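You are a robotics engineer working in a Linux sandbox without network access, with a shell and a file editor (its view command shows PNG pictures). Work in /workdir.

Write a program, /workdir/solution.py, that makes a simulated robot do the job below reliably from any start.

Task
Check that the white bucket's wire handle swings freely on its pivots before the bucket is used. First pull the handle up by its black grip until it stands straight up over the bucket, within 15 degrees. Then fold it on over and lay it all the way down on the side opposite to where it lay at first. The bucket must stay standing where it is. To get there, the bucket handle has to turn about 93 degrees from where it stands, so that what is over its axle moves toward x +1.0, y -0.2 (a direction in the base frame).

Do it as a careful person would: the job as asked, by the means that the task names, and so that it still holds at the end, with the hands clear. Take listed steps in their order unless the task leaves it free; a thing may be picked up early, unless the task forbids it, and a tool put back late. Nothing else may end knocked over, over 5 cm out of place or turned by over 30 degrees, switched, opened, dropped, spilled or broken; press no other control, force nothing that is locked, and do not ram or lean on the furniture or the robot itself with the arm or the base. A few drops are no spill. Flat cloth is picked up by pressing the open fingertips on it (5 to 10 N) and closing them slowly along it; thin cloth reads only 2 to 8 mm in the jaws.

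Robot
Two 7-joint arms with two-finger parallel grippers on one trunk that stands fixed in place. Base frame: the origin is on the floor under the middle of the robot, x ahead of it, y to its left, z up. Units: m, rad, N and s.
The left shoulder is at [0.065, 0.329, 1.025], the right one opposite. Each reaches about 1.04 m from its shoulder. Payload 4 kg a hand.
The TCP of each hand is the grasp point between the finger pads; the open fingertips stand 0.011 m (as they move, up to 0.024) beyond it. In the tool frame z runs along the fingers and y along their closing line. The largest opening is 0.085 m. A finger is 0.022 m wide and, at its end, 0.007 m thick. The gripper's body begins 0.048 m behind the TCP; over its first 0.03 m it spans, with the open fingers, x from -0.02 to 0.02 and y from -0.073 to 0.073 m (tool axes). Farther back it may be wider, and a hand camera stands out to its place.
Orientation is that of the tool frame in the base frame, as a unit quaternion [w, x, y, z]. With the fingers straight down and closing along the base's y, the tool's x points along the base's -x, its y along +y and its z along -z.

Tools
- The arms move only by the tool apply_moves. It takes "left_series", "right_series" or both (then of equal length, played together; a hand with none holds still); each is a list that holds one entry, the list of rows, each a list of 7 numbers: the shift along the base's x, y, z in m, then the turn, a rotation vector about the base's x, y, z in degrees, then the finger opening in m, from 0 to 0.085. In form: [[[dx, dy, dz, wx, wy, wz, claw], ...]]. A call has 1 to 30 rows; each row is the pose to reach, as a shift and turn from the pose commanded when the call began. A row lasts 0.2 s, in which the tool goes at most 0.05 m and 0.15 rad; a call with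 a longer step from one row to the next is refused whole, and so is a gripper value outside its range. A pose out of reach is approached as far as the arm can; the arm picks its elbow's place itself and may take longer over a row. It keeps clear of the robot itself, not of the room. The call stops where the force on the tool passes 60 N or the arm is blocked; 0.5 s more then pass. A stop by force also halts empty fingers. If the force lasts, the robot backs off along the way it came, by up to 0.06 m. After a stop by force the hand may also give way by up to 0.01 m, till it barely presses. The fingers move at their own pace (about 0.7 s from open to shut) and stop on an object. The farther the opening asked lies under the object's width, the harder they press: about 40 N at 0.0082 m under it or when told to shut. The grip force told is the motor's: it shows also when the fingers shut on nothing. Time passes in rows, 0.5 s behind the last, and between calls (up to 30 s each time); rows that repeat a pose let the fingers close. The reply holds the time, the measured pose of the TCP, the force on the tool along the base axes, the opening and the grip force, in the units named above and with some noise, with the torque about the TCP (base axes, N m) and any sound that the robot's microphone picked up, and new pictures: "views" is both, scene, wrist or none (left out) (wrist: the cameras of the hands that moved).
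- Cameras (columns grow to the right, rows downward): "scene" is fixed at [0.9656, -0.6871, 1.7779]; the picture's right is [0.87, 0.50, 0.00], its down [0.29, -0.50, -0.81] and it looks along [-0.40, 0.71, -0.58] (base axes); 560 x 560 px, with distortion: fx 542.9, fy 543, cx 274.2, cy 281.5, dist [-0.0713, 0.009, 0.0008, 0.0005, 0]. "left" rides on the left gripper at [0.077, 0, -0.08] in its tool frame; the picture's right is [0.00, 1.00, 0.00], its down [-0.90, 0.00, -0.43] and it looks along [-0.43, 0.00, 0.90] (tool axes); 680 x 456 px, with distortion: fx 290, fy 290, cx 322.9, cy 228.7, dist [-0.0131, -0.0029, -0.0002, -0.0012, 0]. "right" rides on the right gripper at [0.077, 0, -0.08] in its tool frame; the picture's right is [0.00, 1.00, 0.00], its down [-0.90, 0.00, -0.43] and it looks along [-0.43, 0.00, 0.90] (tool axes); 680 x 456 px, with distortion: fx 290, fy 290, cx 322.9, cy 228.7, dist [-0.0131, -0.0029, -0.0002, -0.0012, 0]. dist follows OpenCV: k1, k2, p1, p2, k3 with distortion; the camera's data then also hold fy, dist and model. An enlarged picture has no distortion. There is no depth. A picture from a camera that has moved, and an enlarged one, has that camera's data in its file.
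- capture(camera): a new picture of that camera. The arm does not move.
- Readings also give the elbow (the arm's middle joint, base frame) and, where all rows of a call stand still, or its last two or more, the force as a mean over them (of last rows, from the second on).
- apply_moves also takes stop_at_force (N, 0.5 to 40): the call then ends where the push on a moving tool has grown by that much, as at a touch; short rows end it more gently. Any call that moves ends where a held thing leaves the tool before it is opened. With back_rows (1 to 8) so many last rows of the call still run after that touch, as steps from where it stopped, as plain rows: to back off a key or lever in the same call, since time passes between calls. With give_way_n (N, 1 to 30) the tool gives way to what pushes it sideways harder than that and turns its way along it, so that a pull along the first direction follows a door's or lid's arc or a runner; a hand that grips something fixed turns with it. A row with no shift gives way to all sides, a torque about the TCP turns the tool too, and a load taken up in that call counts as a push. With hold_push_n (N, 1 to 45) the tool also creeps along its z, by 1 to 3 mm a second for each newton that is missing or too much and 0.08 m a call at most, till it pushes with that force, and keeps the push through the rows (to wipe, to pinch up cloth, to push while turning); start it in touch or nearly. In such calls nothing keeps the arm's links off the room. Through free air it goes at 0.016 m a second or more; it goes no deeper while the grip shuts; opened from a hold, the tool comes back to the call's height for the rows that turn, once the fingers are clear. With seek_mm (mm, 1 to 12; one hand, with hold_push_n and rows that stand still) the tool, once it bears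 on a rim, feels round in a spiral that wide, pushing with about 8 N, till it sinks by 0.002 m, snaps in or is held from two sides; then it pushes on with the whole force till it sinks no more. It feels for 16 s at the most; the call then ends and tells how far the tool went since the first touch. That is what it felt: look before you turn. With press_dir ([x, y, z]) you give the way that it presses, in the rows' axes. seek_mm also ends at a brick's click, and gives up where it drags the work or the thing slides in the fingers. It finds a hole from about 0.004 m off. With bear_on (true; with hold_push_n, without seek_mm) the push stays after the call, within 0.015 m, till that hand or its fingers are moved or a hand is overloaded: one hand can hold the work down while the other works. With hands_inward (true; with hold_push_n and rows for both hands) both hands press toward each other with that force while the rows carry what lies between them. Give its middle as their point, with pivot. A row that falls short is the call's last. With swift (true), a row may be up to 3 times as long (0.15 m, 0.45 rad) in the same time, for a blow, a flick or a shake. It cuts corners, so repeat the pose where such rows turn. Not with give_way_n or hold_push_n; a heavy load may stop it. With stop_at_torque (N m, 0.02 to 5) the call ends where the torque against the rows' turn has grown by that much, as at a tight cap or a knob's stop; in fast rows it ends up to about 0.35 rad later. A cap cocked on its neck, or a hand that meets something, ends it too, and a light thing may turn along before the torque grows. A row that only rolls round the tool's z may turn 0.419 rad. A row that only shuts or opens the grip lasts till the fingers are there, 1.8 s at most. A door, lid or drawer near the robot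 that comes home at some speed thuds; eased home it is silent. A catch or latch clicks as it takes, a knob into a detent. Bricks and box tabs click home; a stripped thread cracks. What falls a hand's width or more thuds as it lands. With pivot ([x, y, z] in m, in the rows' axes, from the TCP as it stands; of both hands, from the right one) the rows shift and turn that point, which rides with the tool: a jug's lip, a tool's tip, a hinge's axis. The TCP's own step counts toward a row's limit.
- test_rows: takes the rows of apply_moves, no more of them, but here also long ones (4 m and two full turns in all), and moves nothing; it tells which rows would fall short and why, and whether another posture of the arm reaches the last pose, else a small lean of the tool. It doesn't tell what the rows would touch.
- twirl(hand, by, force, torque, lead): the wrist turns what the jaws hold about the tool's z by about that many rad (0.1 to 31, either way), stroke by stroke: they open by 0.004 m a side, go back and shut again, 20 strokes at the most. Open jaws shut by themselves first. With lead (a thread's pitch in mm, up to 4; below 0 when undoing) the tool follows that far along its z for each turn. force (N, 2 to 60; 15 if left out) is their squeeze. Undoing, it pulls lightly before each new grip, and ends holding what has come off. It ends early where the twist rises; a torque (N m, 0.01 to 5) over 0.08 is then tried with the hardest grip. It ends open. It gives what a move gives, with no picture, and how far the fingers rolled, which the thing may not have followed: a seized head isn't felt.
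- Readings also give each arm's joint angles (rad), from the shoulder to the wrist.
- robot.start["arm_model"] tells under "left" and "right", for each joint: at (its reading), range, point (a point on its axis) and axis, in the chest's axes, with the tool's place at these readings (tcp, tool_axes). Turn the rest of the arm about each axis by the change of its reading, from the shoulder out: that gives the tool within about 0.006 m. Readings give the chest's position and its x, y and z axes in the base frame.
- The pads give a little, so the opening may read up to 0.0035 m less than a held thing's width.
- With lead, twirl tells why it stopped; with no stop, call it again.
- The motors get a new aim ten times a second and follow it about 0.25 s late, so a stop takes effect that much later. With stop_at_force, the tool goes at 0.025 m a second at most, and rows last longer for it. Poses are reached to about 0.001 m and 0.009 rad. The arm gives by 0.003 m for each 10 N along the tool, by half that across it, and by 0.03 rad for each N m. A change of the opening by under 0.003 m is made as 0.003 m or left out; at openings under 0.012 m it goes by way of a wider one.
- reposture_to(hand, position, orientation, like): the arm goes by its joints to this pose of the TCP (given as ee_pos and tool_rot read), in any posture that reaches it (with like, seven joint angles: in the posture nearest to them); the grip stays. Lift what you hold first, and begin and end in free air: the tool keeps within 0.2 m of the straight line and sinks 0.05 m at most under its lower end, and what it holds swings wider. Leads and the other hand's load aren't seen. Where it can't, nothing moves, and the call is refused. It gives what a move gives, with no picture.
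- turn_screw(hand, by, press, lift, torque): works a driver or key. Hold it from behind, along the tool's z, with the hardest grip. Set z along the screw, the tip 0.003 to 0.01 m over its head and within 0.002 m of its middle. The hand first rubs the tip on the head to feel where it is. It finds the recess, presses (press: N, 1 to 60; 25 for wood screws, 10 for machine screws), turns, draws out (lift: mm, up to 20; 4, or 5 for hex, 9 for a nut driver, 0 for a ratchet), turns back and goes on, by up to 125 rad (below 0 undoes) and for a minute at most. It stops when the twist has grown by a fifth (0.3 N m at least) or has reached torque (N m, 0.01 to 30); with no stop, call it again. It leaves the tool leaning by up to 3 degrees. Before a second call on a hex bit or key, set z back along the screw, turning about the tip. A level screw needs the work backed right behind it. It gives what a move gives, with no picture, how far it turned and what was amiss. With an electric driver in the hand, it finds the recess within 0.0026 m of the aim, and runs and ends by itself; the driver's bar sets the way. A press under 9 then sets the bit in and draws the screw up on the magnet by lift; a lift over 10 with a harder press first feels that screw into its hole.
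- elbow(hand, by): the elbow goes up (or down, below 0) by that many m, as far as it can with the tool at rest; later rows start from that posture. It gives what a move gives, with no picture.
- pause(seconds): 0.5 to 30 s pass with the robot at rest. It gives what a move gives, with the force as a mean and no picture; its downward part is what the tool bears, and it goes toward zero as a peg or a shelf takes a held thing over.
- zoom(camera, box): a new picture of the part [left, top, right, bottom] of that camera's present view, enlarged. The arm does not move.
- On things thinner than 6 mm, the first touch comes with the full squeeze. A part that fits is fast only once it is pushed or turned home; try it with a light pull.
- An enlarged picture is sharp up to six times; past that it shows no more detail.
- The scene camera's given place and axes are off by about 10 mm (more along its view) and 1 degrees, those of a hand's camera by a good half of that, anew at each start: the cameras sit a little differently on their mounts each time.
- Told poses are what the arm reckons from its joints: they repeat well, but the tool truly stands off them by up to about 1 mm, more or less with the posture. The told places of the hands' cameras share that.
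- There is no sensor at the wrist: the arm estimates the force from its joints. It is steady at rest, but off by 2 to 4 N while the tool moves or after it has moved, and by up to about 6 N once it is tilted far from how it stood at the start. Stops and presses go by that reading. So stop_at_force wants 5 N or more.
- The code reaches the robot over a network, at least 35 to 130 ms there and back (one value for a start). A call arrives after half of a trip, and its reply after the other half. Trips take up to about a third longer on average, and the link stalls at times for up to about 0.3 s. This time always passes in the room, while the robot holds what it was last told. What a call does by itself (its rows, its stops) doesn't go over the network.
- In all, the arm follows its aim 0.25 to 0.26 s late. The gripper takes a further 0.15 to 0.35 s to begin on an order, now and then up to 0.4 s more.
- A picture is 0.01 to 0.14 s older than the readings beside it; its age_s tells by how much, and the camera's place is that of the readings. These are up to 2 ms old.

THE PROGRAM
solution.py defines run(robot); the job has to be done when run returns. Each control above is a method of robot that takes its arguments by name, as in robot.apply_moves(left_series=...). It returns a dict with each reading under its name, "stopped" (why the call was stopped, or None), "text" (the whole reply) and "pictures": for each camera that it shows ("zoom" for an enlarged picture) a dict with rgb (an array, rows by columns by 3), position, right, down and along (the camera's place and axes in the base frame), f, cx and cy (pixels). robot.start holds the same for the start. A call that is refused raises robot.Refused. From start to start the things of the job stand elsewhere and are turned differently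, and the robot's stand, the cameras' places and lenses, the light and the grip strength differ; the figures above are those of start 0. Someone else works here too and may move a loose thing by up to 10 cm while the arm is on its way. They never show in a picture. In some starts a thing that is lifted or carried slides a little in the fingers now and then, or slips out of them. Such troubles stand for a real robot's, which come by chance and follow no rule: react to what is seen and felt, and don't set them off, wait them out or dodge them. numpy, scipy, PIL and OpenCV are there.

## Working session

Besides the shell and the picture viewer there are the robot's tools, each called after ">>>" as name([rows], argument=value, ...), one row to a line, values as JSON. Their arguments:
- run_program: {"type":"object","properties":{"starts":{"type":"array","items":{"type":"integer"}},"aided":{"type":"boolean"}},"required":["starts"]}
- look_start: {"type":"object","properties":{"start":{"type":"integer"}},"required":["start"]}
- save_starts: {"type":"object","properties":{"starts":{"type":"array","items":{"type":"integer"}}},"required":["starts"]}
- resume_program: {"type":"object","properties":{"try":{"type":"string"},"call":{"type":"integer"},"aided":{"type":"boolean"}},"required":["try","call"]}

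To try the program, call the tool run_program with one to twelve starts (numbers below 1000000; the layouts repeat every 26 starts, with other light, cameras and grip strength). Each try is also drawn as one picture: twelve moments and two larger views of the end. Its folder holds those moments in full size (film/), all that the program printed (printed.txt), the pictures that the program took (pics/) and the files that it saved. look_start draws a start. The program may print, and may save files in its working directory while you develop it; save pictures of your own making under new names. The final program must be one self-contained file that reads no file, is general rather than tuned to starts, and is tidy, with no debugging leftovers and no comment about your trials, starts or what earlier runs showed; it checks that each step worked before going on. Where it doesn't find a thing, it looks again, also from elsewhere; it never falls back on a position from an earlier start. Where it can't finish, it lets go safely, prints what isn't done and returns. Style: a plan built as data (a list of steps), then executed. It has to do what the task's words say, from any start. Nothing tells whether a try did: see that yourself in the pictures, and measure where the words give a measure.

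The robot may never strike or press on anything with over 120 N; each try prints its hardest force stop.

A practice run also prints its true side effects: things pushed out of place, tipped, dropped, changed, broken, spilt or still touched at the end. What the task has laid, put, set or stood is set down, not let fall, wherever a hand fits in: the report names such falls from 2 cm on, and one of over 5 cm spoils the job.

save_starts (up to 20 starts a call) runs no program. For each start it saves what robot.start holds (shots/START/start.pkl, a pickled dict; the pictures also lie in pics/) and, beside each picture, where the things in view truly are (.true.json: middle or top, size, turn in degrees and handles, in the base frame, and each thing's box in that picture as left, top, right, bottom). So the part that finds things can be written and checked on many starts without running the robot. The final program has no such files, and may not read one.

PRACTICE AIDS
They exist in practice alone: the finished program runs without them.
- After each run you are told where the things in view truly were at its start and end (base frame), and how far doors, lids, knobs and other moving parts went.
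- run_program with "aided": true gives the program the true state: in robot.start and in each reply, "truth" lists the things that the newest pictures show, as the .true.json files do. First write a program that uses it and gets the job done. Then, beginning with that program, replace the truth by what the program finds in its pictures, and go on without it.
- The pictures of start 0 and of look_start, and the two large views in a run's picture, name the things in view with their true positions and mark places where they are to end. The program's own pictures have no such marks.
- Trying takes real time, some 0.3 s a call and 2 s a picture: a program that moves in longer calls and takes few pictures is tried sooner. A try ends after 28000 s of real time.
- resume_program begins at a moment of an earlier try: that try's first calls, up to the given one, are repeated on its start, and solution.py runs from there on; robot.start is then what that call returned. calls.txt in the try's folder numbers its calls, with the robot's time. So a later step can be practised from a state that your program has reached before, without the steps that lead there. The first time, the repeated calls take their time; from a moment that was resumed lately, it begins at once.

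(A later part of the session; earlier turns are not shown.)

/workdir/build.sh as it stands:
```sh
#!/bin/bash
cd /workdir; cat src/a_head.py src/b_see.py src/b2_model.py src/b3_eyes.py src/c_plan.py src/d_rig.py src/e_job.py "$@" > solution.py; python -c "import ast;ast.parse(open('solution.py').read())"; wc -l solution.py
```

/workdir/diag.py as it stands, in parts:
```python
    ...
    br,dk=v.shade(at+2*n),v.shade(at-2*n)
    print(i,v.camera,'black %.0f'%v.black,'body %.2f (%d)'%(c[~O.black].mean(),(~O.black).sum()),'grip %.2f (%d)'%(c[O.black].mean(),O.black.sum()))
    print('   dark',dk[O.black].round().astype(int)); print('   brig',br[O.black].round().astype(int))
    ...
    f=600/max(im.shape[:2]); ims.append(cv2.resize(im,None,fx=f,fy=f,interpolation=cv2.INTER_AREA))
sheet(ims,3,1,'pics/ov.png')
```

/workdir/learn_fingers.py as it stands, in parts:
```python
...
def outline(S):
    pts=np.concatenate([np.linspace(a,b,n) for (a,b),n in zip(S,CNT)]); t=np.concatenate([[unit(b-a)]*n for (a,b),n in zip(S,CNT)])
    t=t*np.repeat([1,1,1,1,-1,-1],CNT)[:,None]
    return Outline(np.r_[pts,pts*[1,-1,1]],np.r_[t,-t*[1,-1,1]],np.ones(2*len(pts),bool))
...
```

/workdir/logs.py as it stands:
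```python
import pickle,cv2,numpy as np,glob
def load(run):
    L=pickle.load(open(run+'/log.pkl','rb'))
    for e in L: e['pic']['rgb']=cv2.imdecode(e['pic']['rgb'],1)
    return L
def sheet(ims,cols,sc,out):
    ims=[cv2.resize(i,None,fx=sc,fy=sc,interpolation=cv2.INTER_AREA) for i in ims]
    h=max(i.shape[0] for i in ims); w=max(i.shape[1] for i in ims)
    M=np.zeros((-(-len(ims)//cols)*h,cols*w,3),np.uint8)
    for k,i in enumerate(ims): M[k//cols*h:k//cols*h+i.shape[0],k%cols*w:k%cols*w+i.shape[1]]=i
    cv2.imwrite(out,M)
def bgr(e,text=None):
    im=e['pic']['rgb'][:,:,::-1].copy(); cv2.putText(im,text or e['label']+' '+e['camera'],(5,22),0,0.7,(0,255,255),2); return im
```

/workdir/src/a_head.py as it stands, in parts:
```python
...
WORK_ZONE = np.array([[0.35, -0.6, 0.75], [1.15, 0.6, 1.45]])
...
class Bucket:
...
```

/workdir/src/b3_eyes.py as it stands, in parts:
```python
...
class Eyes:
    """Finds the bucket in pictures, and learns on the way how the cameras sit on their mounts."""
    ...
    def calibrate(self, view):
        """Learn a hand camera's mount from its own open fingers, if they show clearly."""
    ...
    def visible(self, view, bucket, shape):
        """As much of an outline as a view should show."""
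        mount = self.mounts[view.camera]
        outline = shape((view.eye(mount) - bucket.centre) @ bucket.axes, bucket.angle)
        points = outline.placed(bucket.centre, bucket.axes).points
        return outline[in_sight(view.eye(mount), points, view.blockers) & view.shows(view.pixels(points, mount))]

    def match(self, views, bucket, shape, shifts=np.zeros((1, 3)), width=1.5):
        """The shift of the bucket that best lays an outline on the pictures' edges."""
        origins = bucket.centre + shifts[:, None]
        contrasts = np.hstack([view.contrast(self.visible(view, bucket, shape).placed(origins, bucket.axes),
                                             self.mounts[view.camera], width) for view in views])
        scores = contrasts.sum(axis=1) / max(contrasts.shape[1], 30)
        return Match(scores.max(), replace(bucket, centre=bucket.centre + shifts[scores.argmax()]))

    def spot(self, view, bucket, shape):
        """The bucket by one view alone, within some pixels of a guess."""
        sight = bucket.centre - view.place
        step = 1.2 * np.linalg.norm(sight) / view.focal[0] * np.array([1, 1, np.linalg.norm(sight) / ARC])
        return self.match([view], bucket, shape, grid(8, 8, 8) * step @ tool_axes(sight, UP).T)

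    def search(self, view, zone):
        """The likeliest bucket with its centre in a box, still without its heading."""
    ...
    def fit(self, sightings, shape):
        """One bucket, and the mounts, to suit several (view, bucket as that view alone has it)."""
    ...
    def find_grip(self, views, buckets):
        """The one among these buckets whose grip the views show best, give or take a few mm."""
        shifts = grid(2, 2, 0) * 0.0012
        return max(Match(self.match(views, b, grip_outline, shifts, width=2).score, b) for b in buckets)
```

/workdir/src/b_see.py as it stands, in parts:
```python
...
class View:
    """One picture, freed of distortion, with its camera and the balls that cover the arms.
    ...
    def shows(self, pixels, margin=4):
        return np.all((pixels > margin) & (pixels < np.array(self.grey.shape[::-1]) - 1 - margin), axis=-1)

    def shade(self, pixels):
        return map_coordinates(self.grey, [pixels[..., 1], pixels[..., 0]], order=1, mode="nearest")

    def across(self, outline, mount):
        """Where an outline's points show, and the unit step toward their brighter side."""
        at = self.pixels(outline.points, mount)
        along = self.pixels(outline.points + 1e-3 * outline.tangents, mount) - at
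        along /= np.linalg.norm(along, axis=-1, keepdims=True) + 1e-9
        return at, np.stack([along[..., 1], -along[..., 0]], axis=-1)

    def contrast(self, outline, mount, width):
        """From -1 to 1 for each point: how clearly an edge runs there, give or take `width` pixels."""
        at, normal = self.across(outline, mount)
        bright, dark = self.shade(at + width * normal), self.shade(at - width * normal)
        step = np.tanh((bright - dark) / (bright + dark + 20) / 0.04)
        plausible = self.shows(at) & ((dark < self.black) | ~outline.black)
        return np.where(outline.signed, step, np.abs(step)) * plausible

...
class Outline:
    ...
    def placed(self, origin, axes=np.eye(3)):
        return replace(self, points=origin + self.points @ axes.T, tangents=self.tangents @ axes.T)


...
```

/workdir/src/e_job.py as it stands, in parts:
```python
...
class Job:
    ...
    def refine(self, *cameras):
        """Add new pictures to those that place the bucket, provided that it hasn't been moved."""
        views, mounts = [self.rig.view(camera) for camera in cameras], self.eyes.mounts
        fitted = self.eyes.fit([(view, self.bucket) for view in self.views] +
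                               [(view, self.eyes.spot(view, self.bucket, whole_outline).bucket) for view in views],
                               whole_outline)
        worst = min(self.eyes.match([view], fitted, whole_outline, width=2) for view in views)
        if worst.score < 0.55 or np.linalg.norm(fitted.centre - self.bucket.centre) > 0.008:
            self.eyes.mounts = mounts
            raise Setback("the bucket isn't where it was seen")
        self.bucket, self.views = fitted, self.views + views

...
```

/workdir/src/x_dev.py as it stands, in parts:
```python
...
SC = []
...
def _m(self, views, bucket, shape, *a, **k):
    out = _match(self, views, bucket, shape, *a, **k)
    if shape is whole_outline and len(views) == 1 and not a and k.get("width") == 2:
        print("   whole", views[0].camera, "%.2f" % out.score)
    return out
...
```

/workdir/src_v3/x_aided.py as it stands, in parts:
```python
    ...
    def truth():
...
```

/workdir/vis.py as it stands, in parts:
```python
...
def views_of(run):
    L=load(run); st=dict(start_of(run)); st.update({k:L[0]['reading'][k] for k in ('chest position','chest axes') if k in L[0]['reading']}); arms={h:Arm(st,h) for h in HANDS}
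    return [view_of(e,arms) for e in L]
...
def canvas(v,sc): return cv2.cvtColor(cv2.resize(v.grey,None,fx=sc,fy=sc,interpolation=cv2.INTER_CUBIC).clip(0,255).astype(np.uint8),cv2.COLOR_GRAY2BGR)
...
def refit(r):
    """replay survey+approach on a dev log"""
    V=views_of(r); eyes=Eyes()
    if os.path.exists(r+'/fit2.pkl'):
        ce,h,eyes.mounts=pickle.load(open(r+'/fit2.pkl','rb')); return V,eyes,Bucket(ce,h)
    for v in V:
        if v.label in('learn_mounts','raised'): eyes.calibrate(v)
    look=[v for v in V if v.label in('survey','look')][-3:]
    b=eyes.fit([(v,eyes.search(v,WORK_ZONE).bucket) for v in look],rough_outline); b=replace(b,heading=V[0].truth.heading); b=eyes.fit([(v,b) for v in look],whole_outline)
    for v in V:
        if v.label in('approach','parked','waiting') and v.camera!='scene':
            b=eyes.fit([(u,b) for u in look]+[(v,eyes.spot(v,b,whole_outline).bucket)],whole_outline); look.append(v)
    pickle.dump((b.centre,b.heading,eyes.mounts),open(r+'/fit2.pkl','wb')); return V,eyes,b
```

```bash
cd /workdir && cat > gloss.py <<'EOF'
exec(open('vis.py').read())
from multiprocessing import Pool
def mk(kind):
    def contrast(self, outline, mount, width):
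        at, normal = self.across(outline, mount)
        bright, dark = self.shade(at + width * normal), self.shade(at - width * normal)
        step = np.tanh((bright - dark) / (bright + dark + 20) / 0.04)
        base = np.where(outline.signed, step, np.abs(step))*self.shows(at)
        if kind=='A': return base*((dark<self.black)|~outline.black)
        if kind=='C': return base*((dark<self.black)|(dark<0.68*bright)|~outline.black)
        if kind=='D': return base*((dark<self.black*1.2)|~outline.black)
        if kind in 'BE':
            gloss=outline.black&(dark>=self.black)
            ev=(base*(outline.black&~gloss)).sum(axis=-1,keepdims=True)/max(outline.black.sum(),1)
            return np.where(gloss,np.abs(base)*np.clip(2*ev,0,1) if kind=='B' else np.abs(base)*(ev>0.25),base)
    return contrast
A=View.contrast
def one(r):
    View.contrast=A
    V=views_of(r); eyes=Eyes(); T=V[0].truth
    for v in V[:2]: eyes.calibrate(v)
    out=[]
    sv=[i for i in range(len(V)-3) if all(v.label=='survey' for v in V[i:i+4]) and [v.camera for v in V[i:i+4]]==['scene','scene','left','right'] and abs(V[i].truth.angle+3)<1][:3]
    for i in sv:
        View.contrast=A
        look=V[i+1:i+4]; T=look[0].truth
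        b=eyes.fit([(v,eyes.spot(v,T,rough_outline).bucket) for v in look],rough_outline)
        row=[]
        for k in 'ABCDE':
            View.contrast=mk(k)
            hs=np.arange(0,360,4.); s=np.array([eyes.find_grip(look,[Bucket(b.centre,T.heading+h)]).score for h in hs])
            row+=[s[0],s[(hs>28)&(hs<332)].max()]
        out.append((r,np.array(row)))
    return out
rs=[r for r in sorted(sum([glob.glob(f'runs/{p}_*') for p in sys.argv[1:]],[])) if r!='runs/021_start5']
with Pool(2) as p: R=sum(p.map(one,rs),[])
for x in R: print(*x)
M=np.array([x[1] for x in R]); print('min true',M[:,::2].min(0),'max false',M[:,1::2].max(0),'min margin',(M[:,::2]-M[:,1::2]).min(0))
EOF
time python gloss.py 029 020 021 018
```

```text
runs/018_start14 [0.96 0.18 0.96 0.31 0.96 0.2  0.96 0.29 0.96 0.37]
runs/018_start15 [0.99 0.19 0.99 0.31 0.99 0.19 0.99 0.38 0.99 0.26]
runs/018_start18 [0.95 0.22 0.95 0.4  0.95 0.24 0.93 0.38 0.95 0.5 ]
runs/018_start19 [1.   0.17 1.   0.31 1.   0.17 1.   0.29 1.   0.44]
runs/018_start20 [0.91 0.27 0.91 0.37 0.91 0.27 0.91 0.26 0.91 0.4 ]
runs/018_start23 [0.85 0.26 0.92 0.45 0.85 0.28 0.85 0.39 0.97 0.45]
runs/018_start3 [0.95 0.24 0.97 0.35 0.95 0.24 0.95 0.32 0.97 0.53]
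runs/018_start7 [0.85 0.19 0.89 0.35 0.88 0.24 0.88 0.32 0.89 0.27]
runs/020_start0 [0.7  0.33 0.75 0.52 0.7  0.33 0.72 0.37 0.74 0.63]
runs/020_start14 [0.96 0.2  0.96 0.36 0.96 0.24 0.96 0.36 0.96 0.42]
runs/020_start15 [0.99 0.2  0.99 0.34 0.99 0.2  0.99 0.41 0.99 0.28]
runs/020_start18 [0.95 0.23 0.95 0.4  0.95 0.24 0.93 0.39 0.95 0.47]
runs/020_start19 [1.   0.17 1.   0.31 1.   0.17 1.   0.26 1.   0.43]
runs/020_start2 [0.89 0.36 0.9  0.46 0.89 0.37 0.9  0.37 0.9  0.53]
runs/020_start3 [0.95 0.24 0.98 0.33 0.96 0.24 0.96 0.32 0.98 0.33]
runs/020_start4 [1.   0.43 1.   0.45 1.   0.43 1.   0.46 1.   0.43]
runs/021_start11 [0.88 0.35 0.96 0.46 0.88 0.36 0.87 0.47 0.98 0.51]
runs/021_start12 [0.69 0.33 0.69 0.55 0.72 0.36 0.71 0.44 0.7  0.54]
runs/021_start12 [0.72 0.16 0.82 0.27 0.78 0.17 0.78 0.4  0.83 0.16]
runs/021_start16 [0.93 0.29 0.99 0.41 0.93 0.29 0.99 0.29 0.99 0.5 ]
runs/021_start21 [0.99 0.24 0.99 0.39 0.99 0.24 0.99 0.29 0.99 0.54]
runs/021_start22 [1.   0.44 1.   0.48 1.   0.44 1.   0.47 1.   0.49]
runs/021_start24 [0.86 0.51 0.92 0.7  0.86 0.55 0.86 0.57 0.92 0.77]
runs/021_start24 [0.94 0.11 0.99 0.2  0.95 0.12 0.95 0.14 0.99 0.11]
runs/021_start25 [0.97 0.24 0.98 0.41 0.97 0.28 0.98 0.32 0.98 0.43]
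runs/021_start6 [1.   0.16 1.   0.27 1.   0.16 1.   0.3  1.   0.31]
runs/021_start6 [0.91 0.27 0.91 0.5  0.91 0.27 0.91 0.31 0.91 0.63]
runs/021_start8 [0.94 0.18 0.98 0.33 0.95 0.22 0.94 0.35 0.99 0.38]
runs/021_start9 [0.98 0.28 0.98 0.49 0.98 0.34 0.98 0.35 0.98 0.55]
runs/021_start9 [0.99 0.21 1.   0.29 1.   0.23 1.   0.23 1.   0.26]
runs/029_start1043 [0.6  0.15 0.75 0.3  0.73 0.15 0.74 0.27 0.75 0.18]
runs/029_start1043 [0.44 0.12 0.74 0.17 0.7  0.15 0.7  0.18 0.75 0.17]
runs/029_start1043 [0.48 0.16 0.73 0.26 0.67 0.16 0.65 0.22 0.73 0.28]
min true [0.44 0.69 0.67 0.65 0.7 ] max false [0.51 0.7  0.55 0.57 0.77] min margin [0.32 0.14 0.31 0.27 0.11]
real	0m55.858s
user	1m36.325s
sys	0m3.502s
```

```bash
cd /workdir && python - <<'EOF'
import re
s=open('src/b_see.py').read()
old="plausible = self.shows(at) & ((dark < self.black) | ~outline.black)"
new="plausible = self.shows(at) & ((dark < np.maximum(self.black, 0.68 * bright)) | ~outline.black)"
assert old in s
open('src/b_see.py','w').write(s.replace(old,new))
EOF
cat > rep2.py <<'EOF'
exec(open('vis.py').read())
r='runs/'+sys.argv[1]
V=views_of(r); eyes=Eyes(); T=V[0].truth
def err(b): return np.r_[1000*(b.centre-T.centre),(b.heading-T.heading+180)%360-180]
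for v in V[:2]:
    eyes.calibrate(v); print(v.camera, v.camera in eyes.finger_views, eyes.mounts[v.camera]*1000)
look=[v for v in V if v.label=='survey'][1:4]
b=eyes.fit([(v,eyes.search(v,WORK_ZONE).bucket) for v in look],rough_outline); print(err(b)); b=replace(b,heading=T.heading); b=eyes.fit([(v,b) for v in look],whole_outline); print(err(b))
ap=[v for v in V if v.label=='approach'][:int(sys.argv[2])]
for g in (ap[:2],ap[2:3],ap[3:]):
    if not g: break
    sp=[(v,eyes.spot(v,b,whole_outline)) for v in g]
    print('  spot',[(v.camera,round(m.score,2),err(m.bucket)) for v,m in sp], 'before',[round(eyes.match([v],b,whole_outline,width=2).score,2) for v in g])
    b=eyes.fit([(u,b) for u in look]+[(v,m.bucket) for v,m in sp],whole_outline); look+=g; print(err(b),[round(eyes.match([v],b,whole_outline,width=2).score,2) for v in look]); print('    ',{k:m*1000 for k,m in eyes.mounts.items()})
ims=[]
for v in look[3:]:
    m=eyes.mounts[v.camera]
    O=eyes.visible(v,b,whole_outline).placed(b.centre,b.axes); c=v.contrast(O,m,2); at,n=v.across(O,m)
    print(v.camera,'body %.2f (%d)'%(c[~O.black].mean(),(~O.black).sum()),'grip %.2f (%d)'%(c[O.black].sum()/max(1,O.black.sum()),O.black.sum()))
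    sc=3; im=canvas(v,sc)
    for a,s in zip(at,c):
        cv2.circle(im,tuple(np.round((a+.5)*sc-.5).astype(int)),2,(0,255,0) if s>.5 else (0,0,255) if s<-.2 else (0,255,255),-1)
    lo=np.maximum(0,(at.min(0)-25)*sc).astype(int); hi=((at.max(0)+25)*sc).astype(int); im=im[lo[1]:hi[1],lo[0]:hi[0]]
    f=900/max(im.shape[:2]); ims.append(cv2.resize(im,None,fx=f,fy=f,interpolation=cv2.INTER_AREA))
sheet(ims,2,1,'pics/ov.png')
EOF
python rep2.py 029_start1043 2
```

```text
left True [-3.69 -6.35 11.93 -3.69  1.77  3.58]
right True [ 3.71  3.88  1.9  -5.4  -3.01  7.32]
[  -4.      2.53    0.94 -162.45]
[-0.44  1.2   0.22 -0.13]
  spot [('left', np.float32(0.72), array([-1.08, -3.8 , -3.12, -0.13])), ('right', np.float32(0.87), array([-0.42, -3.63,  2.98, -0.13]))] before [np.float32(0.45), np.float32(0.89)]
[-0.85 -0.62  0.08 -0.03] [np.float32(0.74), np.float32(0.95), np.float32(0.78), np.float32(0.5), np.float32(0.92)]
     {'scene': array([-9.71,  5.4 , 15.4 ,  0.54, 25.11,  6.2 ]), 'left': array([-4.79, -5.99, 11.77,  0.29,  9.34, -1.1 ]), 'right': array([ 4.01,  3.93,  1.9 , -4.99, -5.22,  8.21])}
left body 0.96 (53) grip -0.16 (36)
right body 0.92 (67) grip 0.00 (0)
```

View /workdir/pics/ov.png

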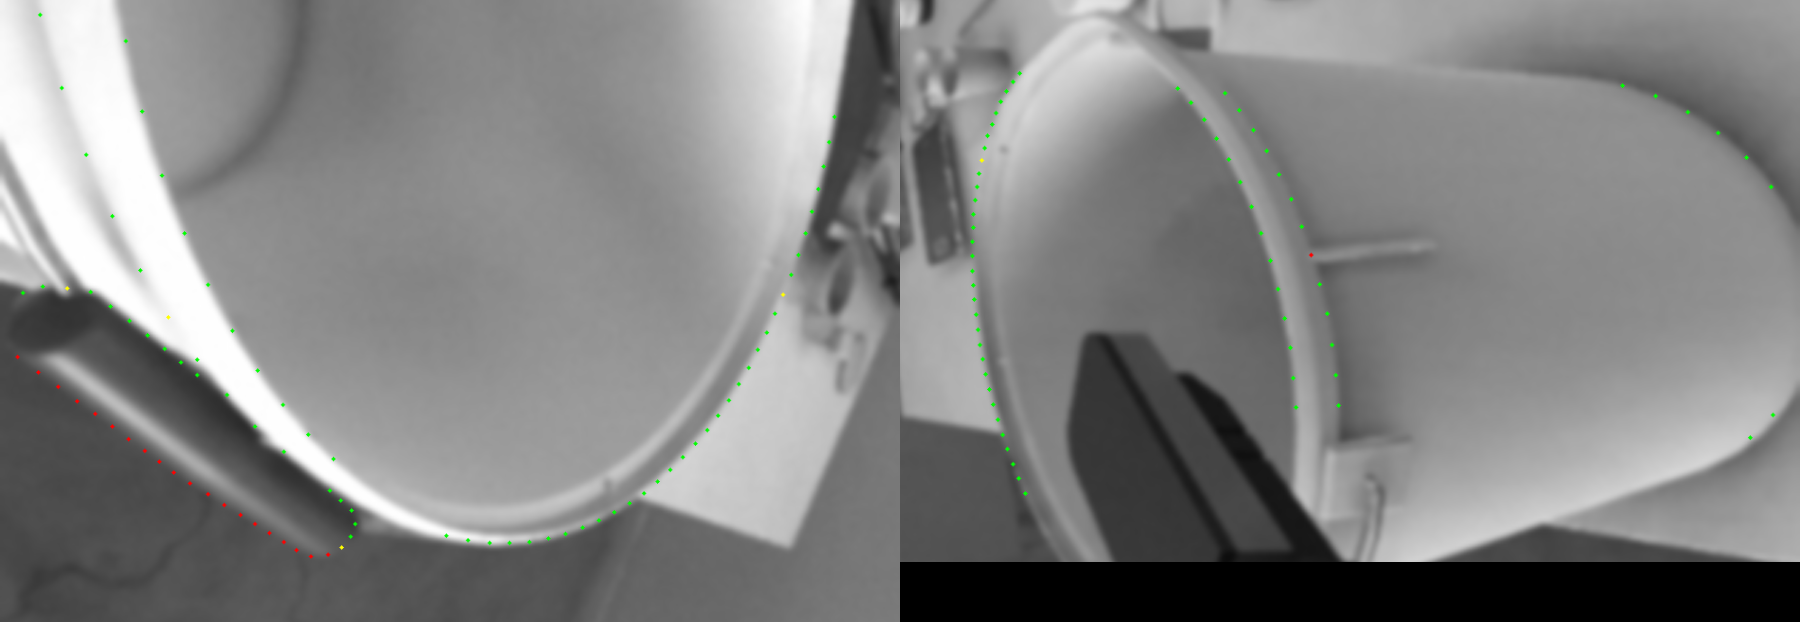

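```bash
cd /workdir && python - <<'EOF'
s=open('src/e_job.py').read()
old="""        worst = min(self.eyes.match([view], fitted, whole_outline, width=2) for view in views)
"""
new="""        worst = min(max(self.eyes.match([view], fitted, shape, width=2) for shape in (body_outline, whole_outline))
                    for view in views)
"""
assert old in s
open('src/e_job.py','w').write(s.replace(old,new))
s=open('src/x_dev.py').read()
s=s.replace('''    if shape is whole_outline and len(views) == 1 and not a and k.get("width") == 2:
        print("   whole", views[0].camera, "%.2f" % out.score)''','''    if shape in (whole_outline, body_outline) and len(views) == 1 and not a and k.get("width") == 2:
        SC.append(out.score)''')
open('src/x_dev.py','w').write(s)
EOF
./build.sh src/x_dev.py
```

```text
1096 solution.py
```

>>> run_program(starts=[1043,2014,2015,2016,2017,2018,2019,2020,2021,2022,2023,2024], aided=true)

```text
start 1043: the program ran to its end; ended at 323 s after 106 calls; force stops 0; side effects: none; picture: runs/030_start1043/film.png
truly, at the start (base frame, m): bucket handle middle [0.541, 0.152, 1.138], turned to 93.0 degrees (shut 93.0, open -93.0); bucket middle [0.662, 0.098, 1.032], turned -114.0 degrees
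truly, at the end (base frame, m): bucket handle middle [0.541, 0.152, 1.138], turned to 93.0 degrees (shut 93.0, open -93.0); bucket middle [0.662, 0.098, 1.032], turned -114.0 degrees
truly, parts that move: bucket handle turns from 93 (shut) to -93 (open) degrees: 93 at the start, 93 to 93 on the way, 93 at the end
survey   t31 err -0.6 1.4 0.4 h-0.2 a -3/-3.0 moved 0 0 0 tilt 0 0.83 0.83 0.80 0.77 0.73
Could not bring the hands up to the bucket: the bucket isn't where it was seen.
survey   t83 err -1.6 2.6 0.3 h-0.2 a -3/-3.0 moved 0 0 0 tilt 0 0.97 0.51 0.92 0.92 0.95 0.58 0.00 0.14 0.86 0.85 0.75 0.69 0.75 ['left', -42, 26, 1] ['right', -1, 48, 35]
Could not bring the hands up to the bucket: the bucket isn't where it was seen.
survey   t132 err -0.6 -1.5 -0.7 h0.1 a -3/-3.0 moved 0 0 0 tilt 0 0.97 0.62 0.93 0.93 0.95 0.59 0.00 0.21 0.87 0.86 0.75 0.80 0.67 ['left', -42, 26, 1] ['right', -1, 48, 35]
Could not bring the hands up to the bucket: the bucket isn't where it was seen.
survey   t182 err 0.1 1.0 -0.2 h0.0 a -3/-3.0 moved 0 0 0 tilt 0 0.96 0.54 0.92 0.92 0.94 0.58 0.00 0.15 0.85 0.86 0.77 0.75 0.74 ['left', -42, 26, 1] ['right', -1, 48, 35]
Could not bring the hands up to the bucket: the bucket isn't where it was seen.
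survey   t239 err -0.7 2.0 -0.3 h-0.0 a -3/-3.0 moved 0 0 0 tilt 0 0.96 0.51 0.92 0.92 0.94 0.59 0.00 0.16 0.85 0.85 0.74 0.71 0.73 ['left', -42, 26, 1] ['right', -1, 48, 35]
Could not bring the hands up to the bucket: the bucket isn't where it was seen.
survey   t290 err -0.6 -1.3 -0.5 h-0.0 a -3/-3.0 moved 0 0 0 tilt 0 0.97 0.55 0.93 0.93 0.95 0.59 0.00 0.19 0.87 0.87 0.76 0.80 0.67 ['left', -42, 26, 1] ['right', -1, 48, 35]
Could not bring the hands up to the bucket: the bucket isn't where it was seen.
Not done: bring the hands up to the bucket; take the handle by its grip; stand the handle upright; fold the handle over; pass the handle to the other hand; lay the handle down on the other side.

start 2014: the program ran to its end; ended at 118 s after 55 calls; force stops 0; side effects: none; picture: runs/030_start2014/film.png
truly, at the start (base frame, m): bucket handle middle [0.694, 0.024, 1.138], turned to 93.0 degrees (shut 93.0, open -93.0); bucket middle [0.72, -0.106, 1.032], turned -169.0 degrees
truly, at the end (base frame, m): bucket handle middle [0.747, -0.23, 1.138], turned to -93.0 degrees (shut 93.0, open -93.0); bucket middle [0.722, -0.1, 1.032], turned -170.0 degrees
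truly, parts that move: bucket handle turns from 93 (shut) to -93 (open) degrees: 93 at the start, -93 to 93 on the way, -93 at the end; vibrating plate slides from -2 (shut) to 5 (open) mm: 0 at the start, 0 to 0 on the way, 0 at the end; vibrator switch turns from 0 (shut) to 50 (open) degrees: -0 at the start, -0 to -0 on the way, -0 at the end; vibration dial turns from 0 (shut) to 120 (open) degrees: 0 at the start, 0 to 0 on the way, 0 at the end
survey   t30 err 0.3 0.8 0.6 h-0.4 a -3/-3.0 moved 0 0 0 tilt 0 0.84 0.83 0.87 0.81 0.98
approach t58 err -0.6 0.5 -0.1 h-0.5 a -3/-3.0 moved 0 0 0 tilt 0 0.82 0.88 0.84 0.84 0.87 0.88 0.81 0.78 ['left', 15, 26, 1] ['right', -1, 55, 22]
take_gri t60 err -0.6 0.5 -0.1 h-0.5 a -3/-3.0 moved 0 0 0 tilt 0 0.87
take_gri t68 err -0.2 0.2 -0.1 h-0.1 a 42/41.7 moved 0 0 0 tilt 0 0.82
   pinch 90.0 0.0203 4.9
stand_up t79 err -0.2 0.0 -0.1 h-0.1 a 90/89.4 moved 0 2 0 tilt 0 0.78
   STOP stopped in row 18 (left hand): the held thing left the tool; the comma
   pinch 158.0 0.02 4.2
hand_ove t93 err -0.7 0.1 -0.1 h-0.9 a 158/158.6 moved 0 2 0 tilt 0 0.80
hand_ove t99 err -0.4 0.2 -0.1 h-0.5 a 158/149.8 moved 1 3 0 tilt 0 0.84
   angle 149.5 0.98
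lay_down t118 err -0.3 1.1 -0.1 h0.3 a 183/183.0 moved 2 6 0 tilt 0 0.79
   angle 183.0 0.61
Done: the handle stood upright and now lies on the other side.

start 2015: the program ran to its end; ended at 120 s after 54 calls; force stops 0; side effects: none; picture: runs/030_start2015/film.png
truly, at the start (base frame, m): bucket handle middle [0.704, -0.134, 1.138], turned to 93.0 degrees (shut 93.0, open -93.0); bucket middle [0.72, -0.002, 1.032], turned -7.0 degrees
truly, at the end (base frame, m): bucket handle middle [0.737, 0.124, 1.138], turned to -93.0 degrees (shut 93.0, open -93.0); bucket middle [0.724, -0.008, 1.032], turned -5.0 degrees
truly, parts that move: bucket handle turns from 93 (shut) to -93 (open) degrees: 93 at the start, -93 to 93 on the way, -93 at the end; vibrating plate slides from -2 (shut) to 5 (open) mm: 0 at the start, 0 to 0 on the way, 0 at the end; finishing drawer slides from 0 (shut) to 360 (open) mm: 0 at the start, 0 to 0 on the way, 0 at the end
survey   t35 err -1.2 0.4 1.3 h0.2 a -3/-3.0 moved 0 0 0 tilt 0 0.81 0.80 0.83 0.85 1.00
approach t59 err -1.2 -1.0 0.2 h0.2 a -3/-3.0 moved 0 0 0 tilt 0 0.93 0.93 0.77 0.85 0.90 0.86 0.90 0.79 ['right', -15, 26, -1] ['left', 1, 48, 35]
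take_gri t61 err -0.7 -0.9 0.2 h0.2 a -3/-3.0 moved 0 0 0 tilt 0 0.89
take_gri t69 err -1.4 -1.9 0.2 h0.5 a 42/42.3 moved 0 0 0 tilt 0 0.82
   pinch 90.0 0.0204 5.0
stand_up t80 err -0.8 -1.1 0.2 h0.5 a 90/89.9 moved -1 -2 0 tilt 0 0.82
   pinch 158.0 0.0204 4.2
hand_ove t94 err -1.4 -1.0 0.2 h0.3 a 158/158.2 moved 0 -2 0 tilt 0 0.83
hand_ove t100 err -1.4 -0.9 0.2 h-0.7 a 158/152.6 moved 3 -4 0 tilt 0 0.84
   angle 153.0 0.97
lay_down t119 err -1.3 -1.3 0.2 h-1.0 a 183/183.0 moved 4 -6 0 tilt 0 0.82
   angle 183.0 0.75
Done: the handle stood upright and now lies on the other side.

start 2016: the program ran to its end; ended at 126 s after 55 calls; force stops 0; side effects: none; picture: runs/030_start2016/film.png
truly, at the start (base frame, m): bucket handle middle [0.579, 0.237, 1.138], turned to 93.0 degrees (shut 93.0, open -93.0); bucket middle [0.712, 0.232, 1.032], turned -92.0 degrees
truly, at the end (base frame, m): bucket handle middle [0.839, 0.219, 1.138], turned to -93.0 degrees (shut 93.0, open -93.0); bucket middle [0.707, 0.23, 1.032], turned -95.0 degrees
truly, parts that move: bucket handle turns from 93 (shut) to -93 (open) degrees: 93 at the start, -93 to 93 on the way, -93 at the end; large candle wick turns from -85 (shut) to 68 (open) degrees: 0 at the start, 0 to 0 on the way, 0 at the end; vibrating plate slides from -2 (shut) to 5 (open) mm: 0 at the start, 0 to 0 on the way, 0 at the end
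survey   t29 err 0.5 0.1 -1.0 h0.1 a -3/-3.0 moved 0 0 0 tilt 0 0.82 0.82 0.79 0.90 0.84
approach t61 err 0.3 0.2 -0.1 h0.0 a -3/-3.0 moved 0 0 0 tilt 0 0.94 0.97 0.89 0.89 0.85 0.87 0.87 0.80 ['left', -42, 26, 1] ['right', -1, 48, 22]
take_gri t64 err -0.0 -0.3 -0.1 h0.0 a -3/-3.0 moved 0 0 0 tilt 0 0.79
take_gri t72 err 0.1 -0.5 -0.1 h-0.4 a 42/41.8 moved 0 0 0 tilt 0 0.78
   pinch 90.0 0.0203 8.3
stand_up t83 err 0.1 0.3 -0.1 h-0.4 a 90/88.0 moved 1 -1 0 tilt 0 0.76
   STOP stopped in row 12 (left hand): the held thing left the tool; the comma
   pinch 158.0 0.0195 4.3
hand_ove t98 err -0.6 0.8 -0.1 h0.2 a 158/158.0 moved -1 -7 0 tilt 0 0.81
hand_ove t104 err -0.1 -0.7 -0.1 h1.6 a 158/152.8 moved -3 -3 0 tilt 0 0.80
   angle 153.0 0.94
lay_down t125 err -0.4 0.7 -0.1 h2.8 a 183/183.0 moved -5 -2 0 tilt 0 0.82
   angle 183.0 0.74
Done: the handle stood upright and now lies on the other side.

start 2017: the program ran to its end; ended at 120 s after 54 calls; force stops 0; side effects: none; picture: runs/030_start2017/film.png
truly, at the start (base frame, m): bucket handle middle [0.61, -0.11, 1.138], turned to 93.0 degrees (shut 93.0, open -93.0); bucket middle [0.732, -0.058, 1.032], turned -67.0 degrees
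truly, at the end (base frame, m): bucket handle middle [0.851, -0.002, 1.138], turned to -93.0 degrees (shut 93.0, open -93.0); bucket middle [0.731, -0.058, 1.032], turned -65.0 degrees
truly, parts that move: bucket handle turns from 93 (shut) to -93 (open) degrees: 93 at the start, -93 to 93 on the way, -93 at the end; finishing drawer slides from 0 (shut) to 360 (open) mm: 0 at the start, 0 to 0 on the way, 0 at the end
survey   t35 err -0.0 1.3 -0.2 h-0.1 a -3/-3.0 moved 0 0 0 tilt 0 0.86 0.86 0.87 0.87 0.99
approach t57 err -0.5 -0.2 -0.2 h-0.2 a -3/-3.0 moved 0 0 0 tilt 0 0.90 0.90 0.88 0.88 0.89 0.86 0.90 0.84 ['right', 30, 26, 1] ['left', 1, 48, 35]
take_gri t60 err -0.3 0.5 -0.2 h-0.2 a -3/-3.0 moved 0 0 0 tilt 0 0.91
take_gri t68 err -0.0 0.7 -0.2 h-0.1 a 42/41.6 moved 0 0 0 tilt 0 0.83
   pinch 90.0 0.0204 4.3
stand_up t79 err -0.4 0.7 -0.2 h-0.1 a 90/89.4 moved -1 -1 0 tilt 0 0.80
   pinch 158.0 0.0204 4.2
hand_ove t93 err 0.1 0.7 -0.2 h-0.7 a 158/158.4 moved 0 1 0 tilt 0 0.77
hand_ove t100 err 1.0 1.0 -0.2 h-1.4 a 158/152.7 moved 0 0 0 tilt 0 0.67
   angle 153.0 0.81
lay_down t120 err -0.8 0.0 -0.2 h-1.6 a 183/183.0 moved -1 0 0 tilt 0 0.84
   angle 183.0 0.71
Done: the handle stood upright and now lies on the other side.

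start 2018: the program ran to its end; ended at 141 s after 64 calls; force stops 0; side effects: none; picture: runs/030_start2018/film.png
truly, at the start (base frame, m): bucket handle middle [0.713, -0.191, 1.138], turned to 93.0 degrees (shut 93.0, open -93.0); bucket middle [0.758, -0.066, 1.032], turned -20.0 degrees
truly, at the end (base frame, m): bucket handle middle [0.803, 0.059, 1.138], turned to -93.0 degrees (shut 93.0, open -93.0); bucket middle [0.76, -0.066, 1.032], turned -19.0 degrees
truly, parts that move: bucket handle turns from 93 (shut) to -93 (open) degrees: 93 at the start, -93 to 93 on the way, -93 at the end; vibrating plate slides from -2 (shut) to 5 (open) mm: 0 at the start, 0 to 0 on the way, 0 at the end; finishing drawer slides from 0 (shut) to 360 (open) mm: 0 at the start, 0 to 0 on the way, 0 at the end
survey   t27 err 0.5 3.1 1.5 h0.1 a -3/-3.0 moved 0 0 0 tilt 0 0.85 0.85 0.86 0.91 0.95
Could not bring the hands up to the bucket: the bucket isn't where it was seen.
survey   t62 err 1.5 2.2 0.7 h0.5 a -3/-3.0 moved 0 0 0 tilt 0 0.28 0.28 0.78 0.86 0.82 0.83 0.86 0.88 0.98 ['right', -15, 26, -1] ['left', 1, 48, 35]
approach t80 err -0.3 0.1 0.8 h0.3 a -3/-3.0 moved 0 0 0 tilt 0 0.80 0.80 0.75 0.84 0.87 0.82 0.84 0.74 ['right', -15, 26, -1] ['left', 1, 48, 35]
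take_gri t82 err -0.1 -0.7 0.8 h0.3 a -3/-3.0 moved 0 0 0 tilt 0 0.83
take_gri t90 err 0.0 -0.7 0.8 h0.4 a 42/42.7 moved 0 0 0 tilt 0 0.83
   pinch 90.0 0.0205 2.0
stand_up t100 err 0.2 -0.9 0.8 h0.4 a 90/90.2 moved -1 -2 0 tilt 0 0.79
   pinch 158.0 0.0205 2.0
hand_ove t115 err 0.7 -0.5 0.8 h0.0 a 158/158.8 moved 1 2 0 tilt 0 0.85
hand_ove t121 err 0.3 -0.3 0.8 h-0.5 a 158/153.2 moved 2 0 0 tilt 0 0.88
   angle 153.0 0.95
lay_down t141 err -0.2 -0.6 0.8 h-0.6 a 183/183.0 moved 2 0 0 tilt 0 0.80
   angle 183.0 0.64
Done: the handle stood upright and now lies on the other side.

start 2019: the program ran to its end; ended at 118 s after 54 calls; force stops 0; side effects: none; picture: runs/030_start2019/film.png
truly, at the start (base frame, m): bucket handle middle [0.674, 0.158, 1.138], turned to 93.0 degrees (shut 93.0, open -93.0); bucket middle [0.696, 0.027, 1.032], turned -170.0 degrees
truly, at the end (base frame, m): bucket handle middle [0.716, -0.1, 1.138], turned to -93.0 degrees (shut 93.0, open -93.0); bucket middle [0.697, 0.031, 1.032], turned -172.0 degrees
truly, parts that move: bucket handle turns from 93 (shut) to -93 (open) degrees: 93 at the start, -93 to 93 on the way, -93 at the end; vibrating plate slides from -2 (shut) to 5 (open) mm: 0 at the start, 0 to 0 on the way, 0 at the end; vibrator switch turns from 0 (shut) to 50 (open) degrees: -0 at the start, -0 to -0 on the way, -0 at the end
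survey   t35 err 0.2 1.0 -0.5 h0.0 a -3/-3.0 moved 0 0 0 tilt 0 0.88 0.86 0.85 0.81 1.00
approach t58 err -0.9 0.5 0.0 h-0.2 a -3/-3.0 moved 0 0 0 tilt 0 0.78 0.85 0.87 0.87 0.87 0.87 0.73 0.71 ['left', 15, 26, 1] ['right', -1, 48, 35]
take_gri t61 err -0.8 0.4 0.0 h-0.2 a -3/-3.0 moved 0 0 0 tilt 0 0.90
take_gri t69 err -0.6 -0.4 0.0 h-0.3 a 42/42.0 moved 0 0 0 tilt 0 0.81
   pinch 90.0 0.0204 4.5
stand_up t79 err -0.5 0.1 0.0 h-0.3 a 90/89.7 moved -1 1 0 tilt 0 0.85
   pinch 158.0 0.0204 4.0
hand_ove t92 err -1.0 0.8 0.0 h-0.2 a 158/158.0 moved -1 1 0 tilt 0 0.77
hand_ove t98 err -1.2 0.4 0.0 h0.8 a 158/152.3 moved 1 3 0 tilt 0 0.80
   angle 152.0 0.97
lay_down t117 err -0.7 0.2 0.0 h0.9 a 183/183.0 moved 1 4 0 tilt 0 0.85
   angle 183.0 0.90
Done: the handle stood upright and now lies on the other side.

start 2020: the program ran to its end; ended at 116 s after 55 calls; force stops 0; side effects: none; picture: runs/030_start2020/film.png
truly, at the start (base frame, m): bucket handle middle [0.611, 0.188, 1.138], turned to 93.0 degrees (shut 93.0, open -93.0); bucket middle [0.741, 0.163, 1.032], turned -101.0 degrees
truly, at the end (base frame, m): bucket handle middle [0.861, 0.131, 1.138], turned to -93.0 degrees (shut 93.0, open -93.0); bucket middle [0.733, 0.163, 1.032], turned -104.0 degrees
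truly, parts that move: bucket handle turns from 93 (shut) to -93 (open) degrees: 93 at the start, -93 to 93 on the way, -93 at the end; vibrating plate slides from -2 (shut) to 5 (open) mm: 0 at the start, 0 to 0 on the way, 0 at the end; vibrator switch turns from 0 (shut) to 50 (open) degrees: -0 at the start, -0 to -0 on the way, -0 at the end; vibration dial turns from 0 (shut) to 120 (open) degrees: 0 at the start, 0 to 0 on the way, 0 at the end
survey   t31 err -1.4 -0.9 0.6 h0.1 a -3/-3.0 moved 0 0 0 tilt 0 0.93 0.93 0.88 0.88 0.92
approach t52 err -1.0 -1.0 0.3 h-0.1 a -3/-3.0 moved 0 0 0 tilt 0 0.79 0.87 0.95 0.95 0.89 0.86 0.88 0.79 ['left', -42, 26, -1] ['right', -1, 48, 22]
take_gri t55 err -0.4 -1.3 0.3 h-0.1 a -3/-3.0 moved 0 0 0 tilt 0 0.94
take_gri t63 err -1.1 -1.9 0.3 h-0.7 a 42/41.4 moved 0 0 0 tilt 0 0.89
   pinch 90.0 0.0204 8.4
stand_up t75 err 1.2 -0.4 0.3 h-0.7 a 90/89.0 moved -3 -1 0 tilt 0 0.94
   STOP stopped in row 15 (left hand): the held thing left the tool; the comma
   pinch 158.0 0.0196 4.5
hand_ove t89 err -0.8 -1.6 0.3 h1.2 a 158/157.7 moved -5 -2 0 tilt 0 0.90
hand_ove t96 err -0.7 -2.3 0.3 h1.8 a 158/152.2 moved -6 -1 0 tilt 0 0.92
   angle 152.0 0.78
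lay_down t116 err -1.2 -1.1 0.3 h2.8 a 183/183.0 moved -8 0 0 tilt 0 0.86
   angle 183.0 0.89
Done: the handle stood upright and now lies on the other side.

start 2021: the program ran to its end; ended at 122 s after 54 calls; force stops 0; side effects: none; picture: runs/030_start2021/film.png
truly, at the start (base frame, m): bucket handle middle [0.711, 0.307, 1.138], turned to 93.0 degrees (shut 93.0, open -93.0); bucket middle [0.726, 0.175, 1.032], turned -173.0 degrees
truly, at the end (base frame, m): bucket handle middle [0.741, 0.044, 1.138], turned to -93.0 degrees (shut 93.0, open -93.0); bucket middle [0.728, 0.176, 1.032], turned -175.0 degrees
truly, parts that move: bucket handle turns from 93 (shut) to -93 (open) degrees: 93 at the start, -93 to 93 on the way, -93 at the end; finishing drawer slides from 0 (shut) to 360 (open) mm: 0 at the start, 0 to 0 on the way, 0 at the end
survey   t28 err 0.1 -1.3 0.9 h-0.4 a -3/-3.0 moved 0 0 0 tilt 0 0.85 0.84 0.82 0.80 1.00
approach t59 err -1.1 -1.3 1.8 h-0.6 a -3/-3.0 moved 0 0 0 tilt 0 0.79 0.86 0.90 0.90 0.82 0.85 0.77 0.79 ['left', 30, 26, 1] ['right', -1, 48, 50]
take_gri t62 err -1.1 -1.7 1.8 h-0.6 a -3/-3.0 moved 0 0 0 tilt 0 0.89
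take_gri t70 err -0.4 -1.2 1.8 h-0.3 a 42/41.9 moved 0 0 0 tilt 0 0.87
   pinch 90.0 0.0203 4.3
stand_up t81 err -1.0 -1.6 1.8 h-0.3 a 90/90.3 moved 0 4 0 tilt 0 0.87
   pinch 158.0 0.0203 4.5
hand_ove t95 err -1.2 -2.8 1.8 h-0.6 a 158/158.7 moved 1 3 0 tilt 0 0.75
hand_ove t102 err -2.0 -3.9 1.8 h0.7 a 158/151.2 moved 2 1 0 tilt 0 0.73
   angle 151.0 0.98
lay_down t122 err -1.6 -1.4 1.8 h0.6 a 183/183.0 moved 2 1 0 tilt 0 0.86
   angle 182.0 0.93
Done: the handle stood upright and now lies on the other side.

start 2022: the program ran to its end; ended at 124 s after 54 calls; force stops 0; side effects: none; picture: runs/030_start2022/film.png
truly, at the start (base frame, m): bucket handle middle [0.56, -0.024, 1.138], turned to 93.0 degrees (shut 93.0, open -93.0); bucket middle [0.691, -0.006, 1.032], turned -82.0 degrees
truly, at the end (base frame, m): bucket handle middle [0.819, 0.012, 1.138], turned to -93.0 degrees (shut 93.0, open -93.0); bucket middle [0.688, -0.011, 1.032], turned -80.0 degrees
truly, parts that move: bucket handle turns from 93 (shut) to -93 (open) degrees: 93 at the start, -93 to 93 on the way, -93 at the end
survey   t35 err -0.1 0.3 0.1 h-0.3 a -3/-3.0 moved 0 0 0 tilt 0 0.79 0.78 0.92 0.89 0.80
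approach t61 err -0.5 -0.2 0.3 h-0.0 a -3/-3.0 moved 0 0 0 tilt 0 0.76 0.76 0.82 0.89 0.83 0.86 0.87 0.77 ['right', -15, 26, -1] ['left', 1, 55, 35]
take_gri t64 err -0.5 -0.3 0.3 h-0.0 a -3/-3.0 moved 0 0 0 tilt 0 0.83
take_gri t72 err -0.4 -0.4 0.3 h-0.0 a 42/41.8 moved 0 0 0 tilt 0 0.81
   pinch 90.0 0.0203 5.8
stand_up t84 err -0.5 -0.1 0.3 h-0.0 a 90/89.6 moved -2 0 0 tilt 0 0.85
   pinch 158.0 0.0203 4.6
hand_ove t98 err -1.5 0.0 0.3 h-0.1 a 158/158.8 moved 0 -1 0 tilt 0 0.73
hand_ove t104 err -0.4 1.3 0.3 h-1.1 a 158/151.4 moved -1 -4 0 tilt 0 0.77
   angle 151.5 0.86
lay_down t124 err -0.2 -0.2 0.3 h-2.4 a 183/183.0 moved -3 -5 0 tilt 0 0.76
   angle 182.0 0.81
Done: the handle stood upright and now lies on the other side.

start 2023: the program ran to its end; ended at 120 s after 54 calls; force stops 0; side effects: none; picture: runs/030_start2023/film.png
truly, at the start (base frame, m): bucket handle middle [0.721, -0.179, 1.138], turned to 93.0 degrees (shut 93.0, open -93.0); bucket middle [0.744, -0.048, 1.032], turned -10.0 degrees
truly, at the end (base frame, m): bucket handle middle [0.768, 0.081, 1.138], turned to -93.0 degrees (shut 93.0, open -93.0); bucket middle [0.749, -0.05, 1.032], turned -8.0 degrees
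truly, parts that move: bucket handle turns from 93 (shut) to -93 (open) degrees: 93 at the start, -93 to 93 on the way, -93 at the end; vibrator switch turns from 0 (shut) to 50 (open) degrees: -0 at the start, -0 to -0 on the way, -0 at the end; vibration dial turns from 0 (shut) to 120 (open) degrees: 0 at the start, 0 to 0 on the way, 0 at the end; vibrating plate slides from -2 (shut) to 5 (open) mm: 0 at the start, 0 to 0 on the way, 0 at the end; finishing drawer slides from 0 (shut) to 360 (open) mm: 0 at the start, 0 to 0 on the way, 0 at the end
survey   t32 err -0.4 0.6 -0.0 h0.2 a -3/-3.0 moved 0 0 0 tilt 0 0.78 0.78 0.87 0.90 1.00
approach t59 err 0.3 -0.6 0.6 h0.1 a -3/-3.0 moved 0 0 0 tilt 0 0.84 0.84 0.84 0.89 0.81 0.82 0.90 0.81 ['right', -15, 26, -1] ['left', 1, 48, 35]
take_gri t62 err 0.6 -0.1 0.6 h0.1 a -3/-3.0 moved 0 0 0 tilt 0 0.88
take_gri t70 err 1.0 -0.7 0.6 h-0.1 a 42/41.9 moved 0 0 0 tilt 0 0.86
   pinch 90.0 0.0204 3.4
stand_up t80 err -0.2 -0.5 0.6 h-0.1 a 90/89.9 moved 0 -2 0 tilt 0 0.87
   pinch 158.0 0.0204 2.7
hand_ove t94 err 0.8 -1.1 0.6 h-0.0 a 158/159.4 moved 1 1 0 tilt 0 0.82
hand_ove t100 err -0.3 -0.4 0.6 h-1.3 a 158/152.9 moved 5 -2 0 tilt 0 0.75
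   angle 152.5 0.99
lay_down t119 err -0.1 -1.0 0.6 h-1.9 a 183/183.0 moved 5 -2 0 tilt 0 0.85
   angle 183.0 0.94
Done: the handle stood upright and now lies on the other side.

start 2024: the program ran to its end; ended at 122 s after 55 calls; force stops 0; side effects: none; picture: runs/030_start2024/film.png
truly, at the start (base frame, m): bucket handle middle [0.58, 0.05, 1.138], turned to 93.0 degrees (shut 93.0, open -93.0); bucket middle [0.712, 0.033, 1.032], turned -97.0 degrees
truly, at the end (base frame, m): bucket handle middle [0.84, 0.015, 1.138], turned to -93.0 degrees (shut 93.0, open -93.0); bucket middle [0.709, 0.035, 1.032], turned -99.0 degrees
truly, parts that move: bucket handle turns from 93 (shut) to -93 (open) degrees: 93 at the start, -93 to 93 on the way, -93 at the end; vibrator switch turns from 0 (shut) to 50 (open) degrees: -0 at the start, -0 to -0 on the way, -0 at the end; vibrating plate slides from -2 (shut) to 5 (open) mm: 0 at the start, 0 to 0 on the way, 0 at the end; large candle wick turns from -85 (shut) to 68 (open) degrees: 0 at the start, 0 to 0 on the way, 0 at the end
survey   t32 err -0.1 2.8 0.6 h0.1 a -3/-3.0 moved 0 0 0 tilt 0 0.81 0.81 0.90 0.85 0.93
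approach t61 err -0.3 -0.5 0.0 h-0.4 a -3/-3.0 moved 0 0 0 tilt 0 0.77 0.80 0.97 0.97 0.86 0.79 0.82 0.67 ['left', 15, 26, 1] ['right', -1, 55, 35]
take_gri t64 err -0.9 -0.4 0.0 h-0.4 a -3/-3.0 moved 0 0 0 tilt 0 0.95
take_gri t72 err -0.7 -0.2 0.0 h-0.1 a 42/41.7 moved 0 0 0 tilt 0 0.90
   pinch 90.0 0.0205 4.8
stand_up t83 err -1.5 -0.8 0.0 h-0.1 a 90/89.1 moved -1 0 0 tilt 0 0.90
   STOP stopped in row 18 (left hand): the held thing left the tool; the comma
   pinch 158.0 0.0205 4.5
hand_ove t97 err -0.9 0.9 0.0 h-0.3 a 158/158.7 moved -1 0 0 tilt 0 0.79
hand_ove t103 err -1.0 0.3 0.0 h0.2 a 158/150.8 moved -1 1 0 tilt 0 0.93
   angle 150.5 0.89
lay_down t122 err -0.5 -0.8 0.0 h1.2 a 183/183.0 moved -3 2 0 tilt 0 0.86
   angle 183.0 0.83
Done: the handle stood upright and now lies on the other side.
```

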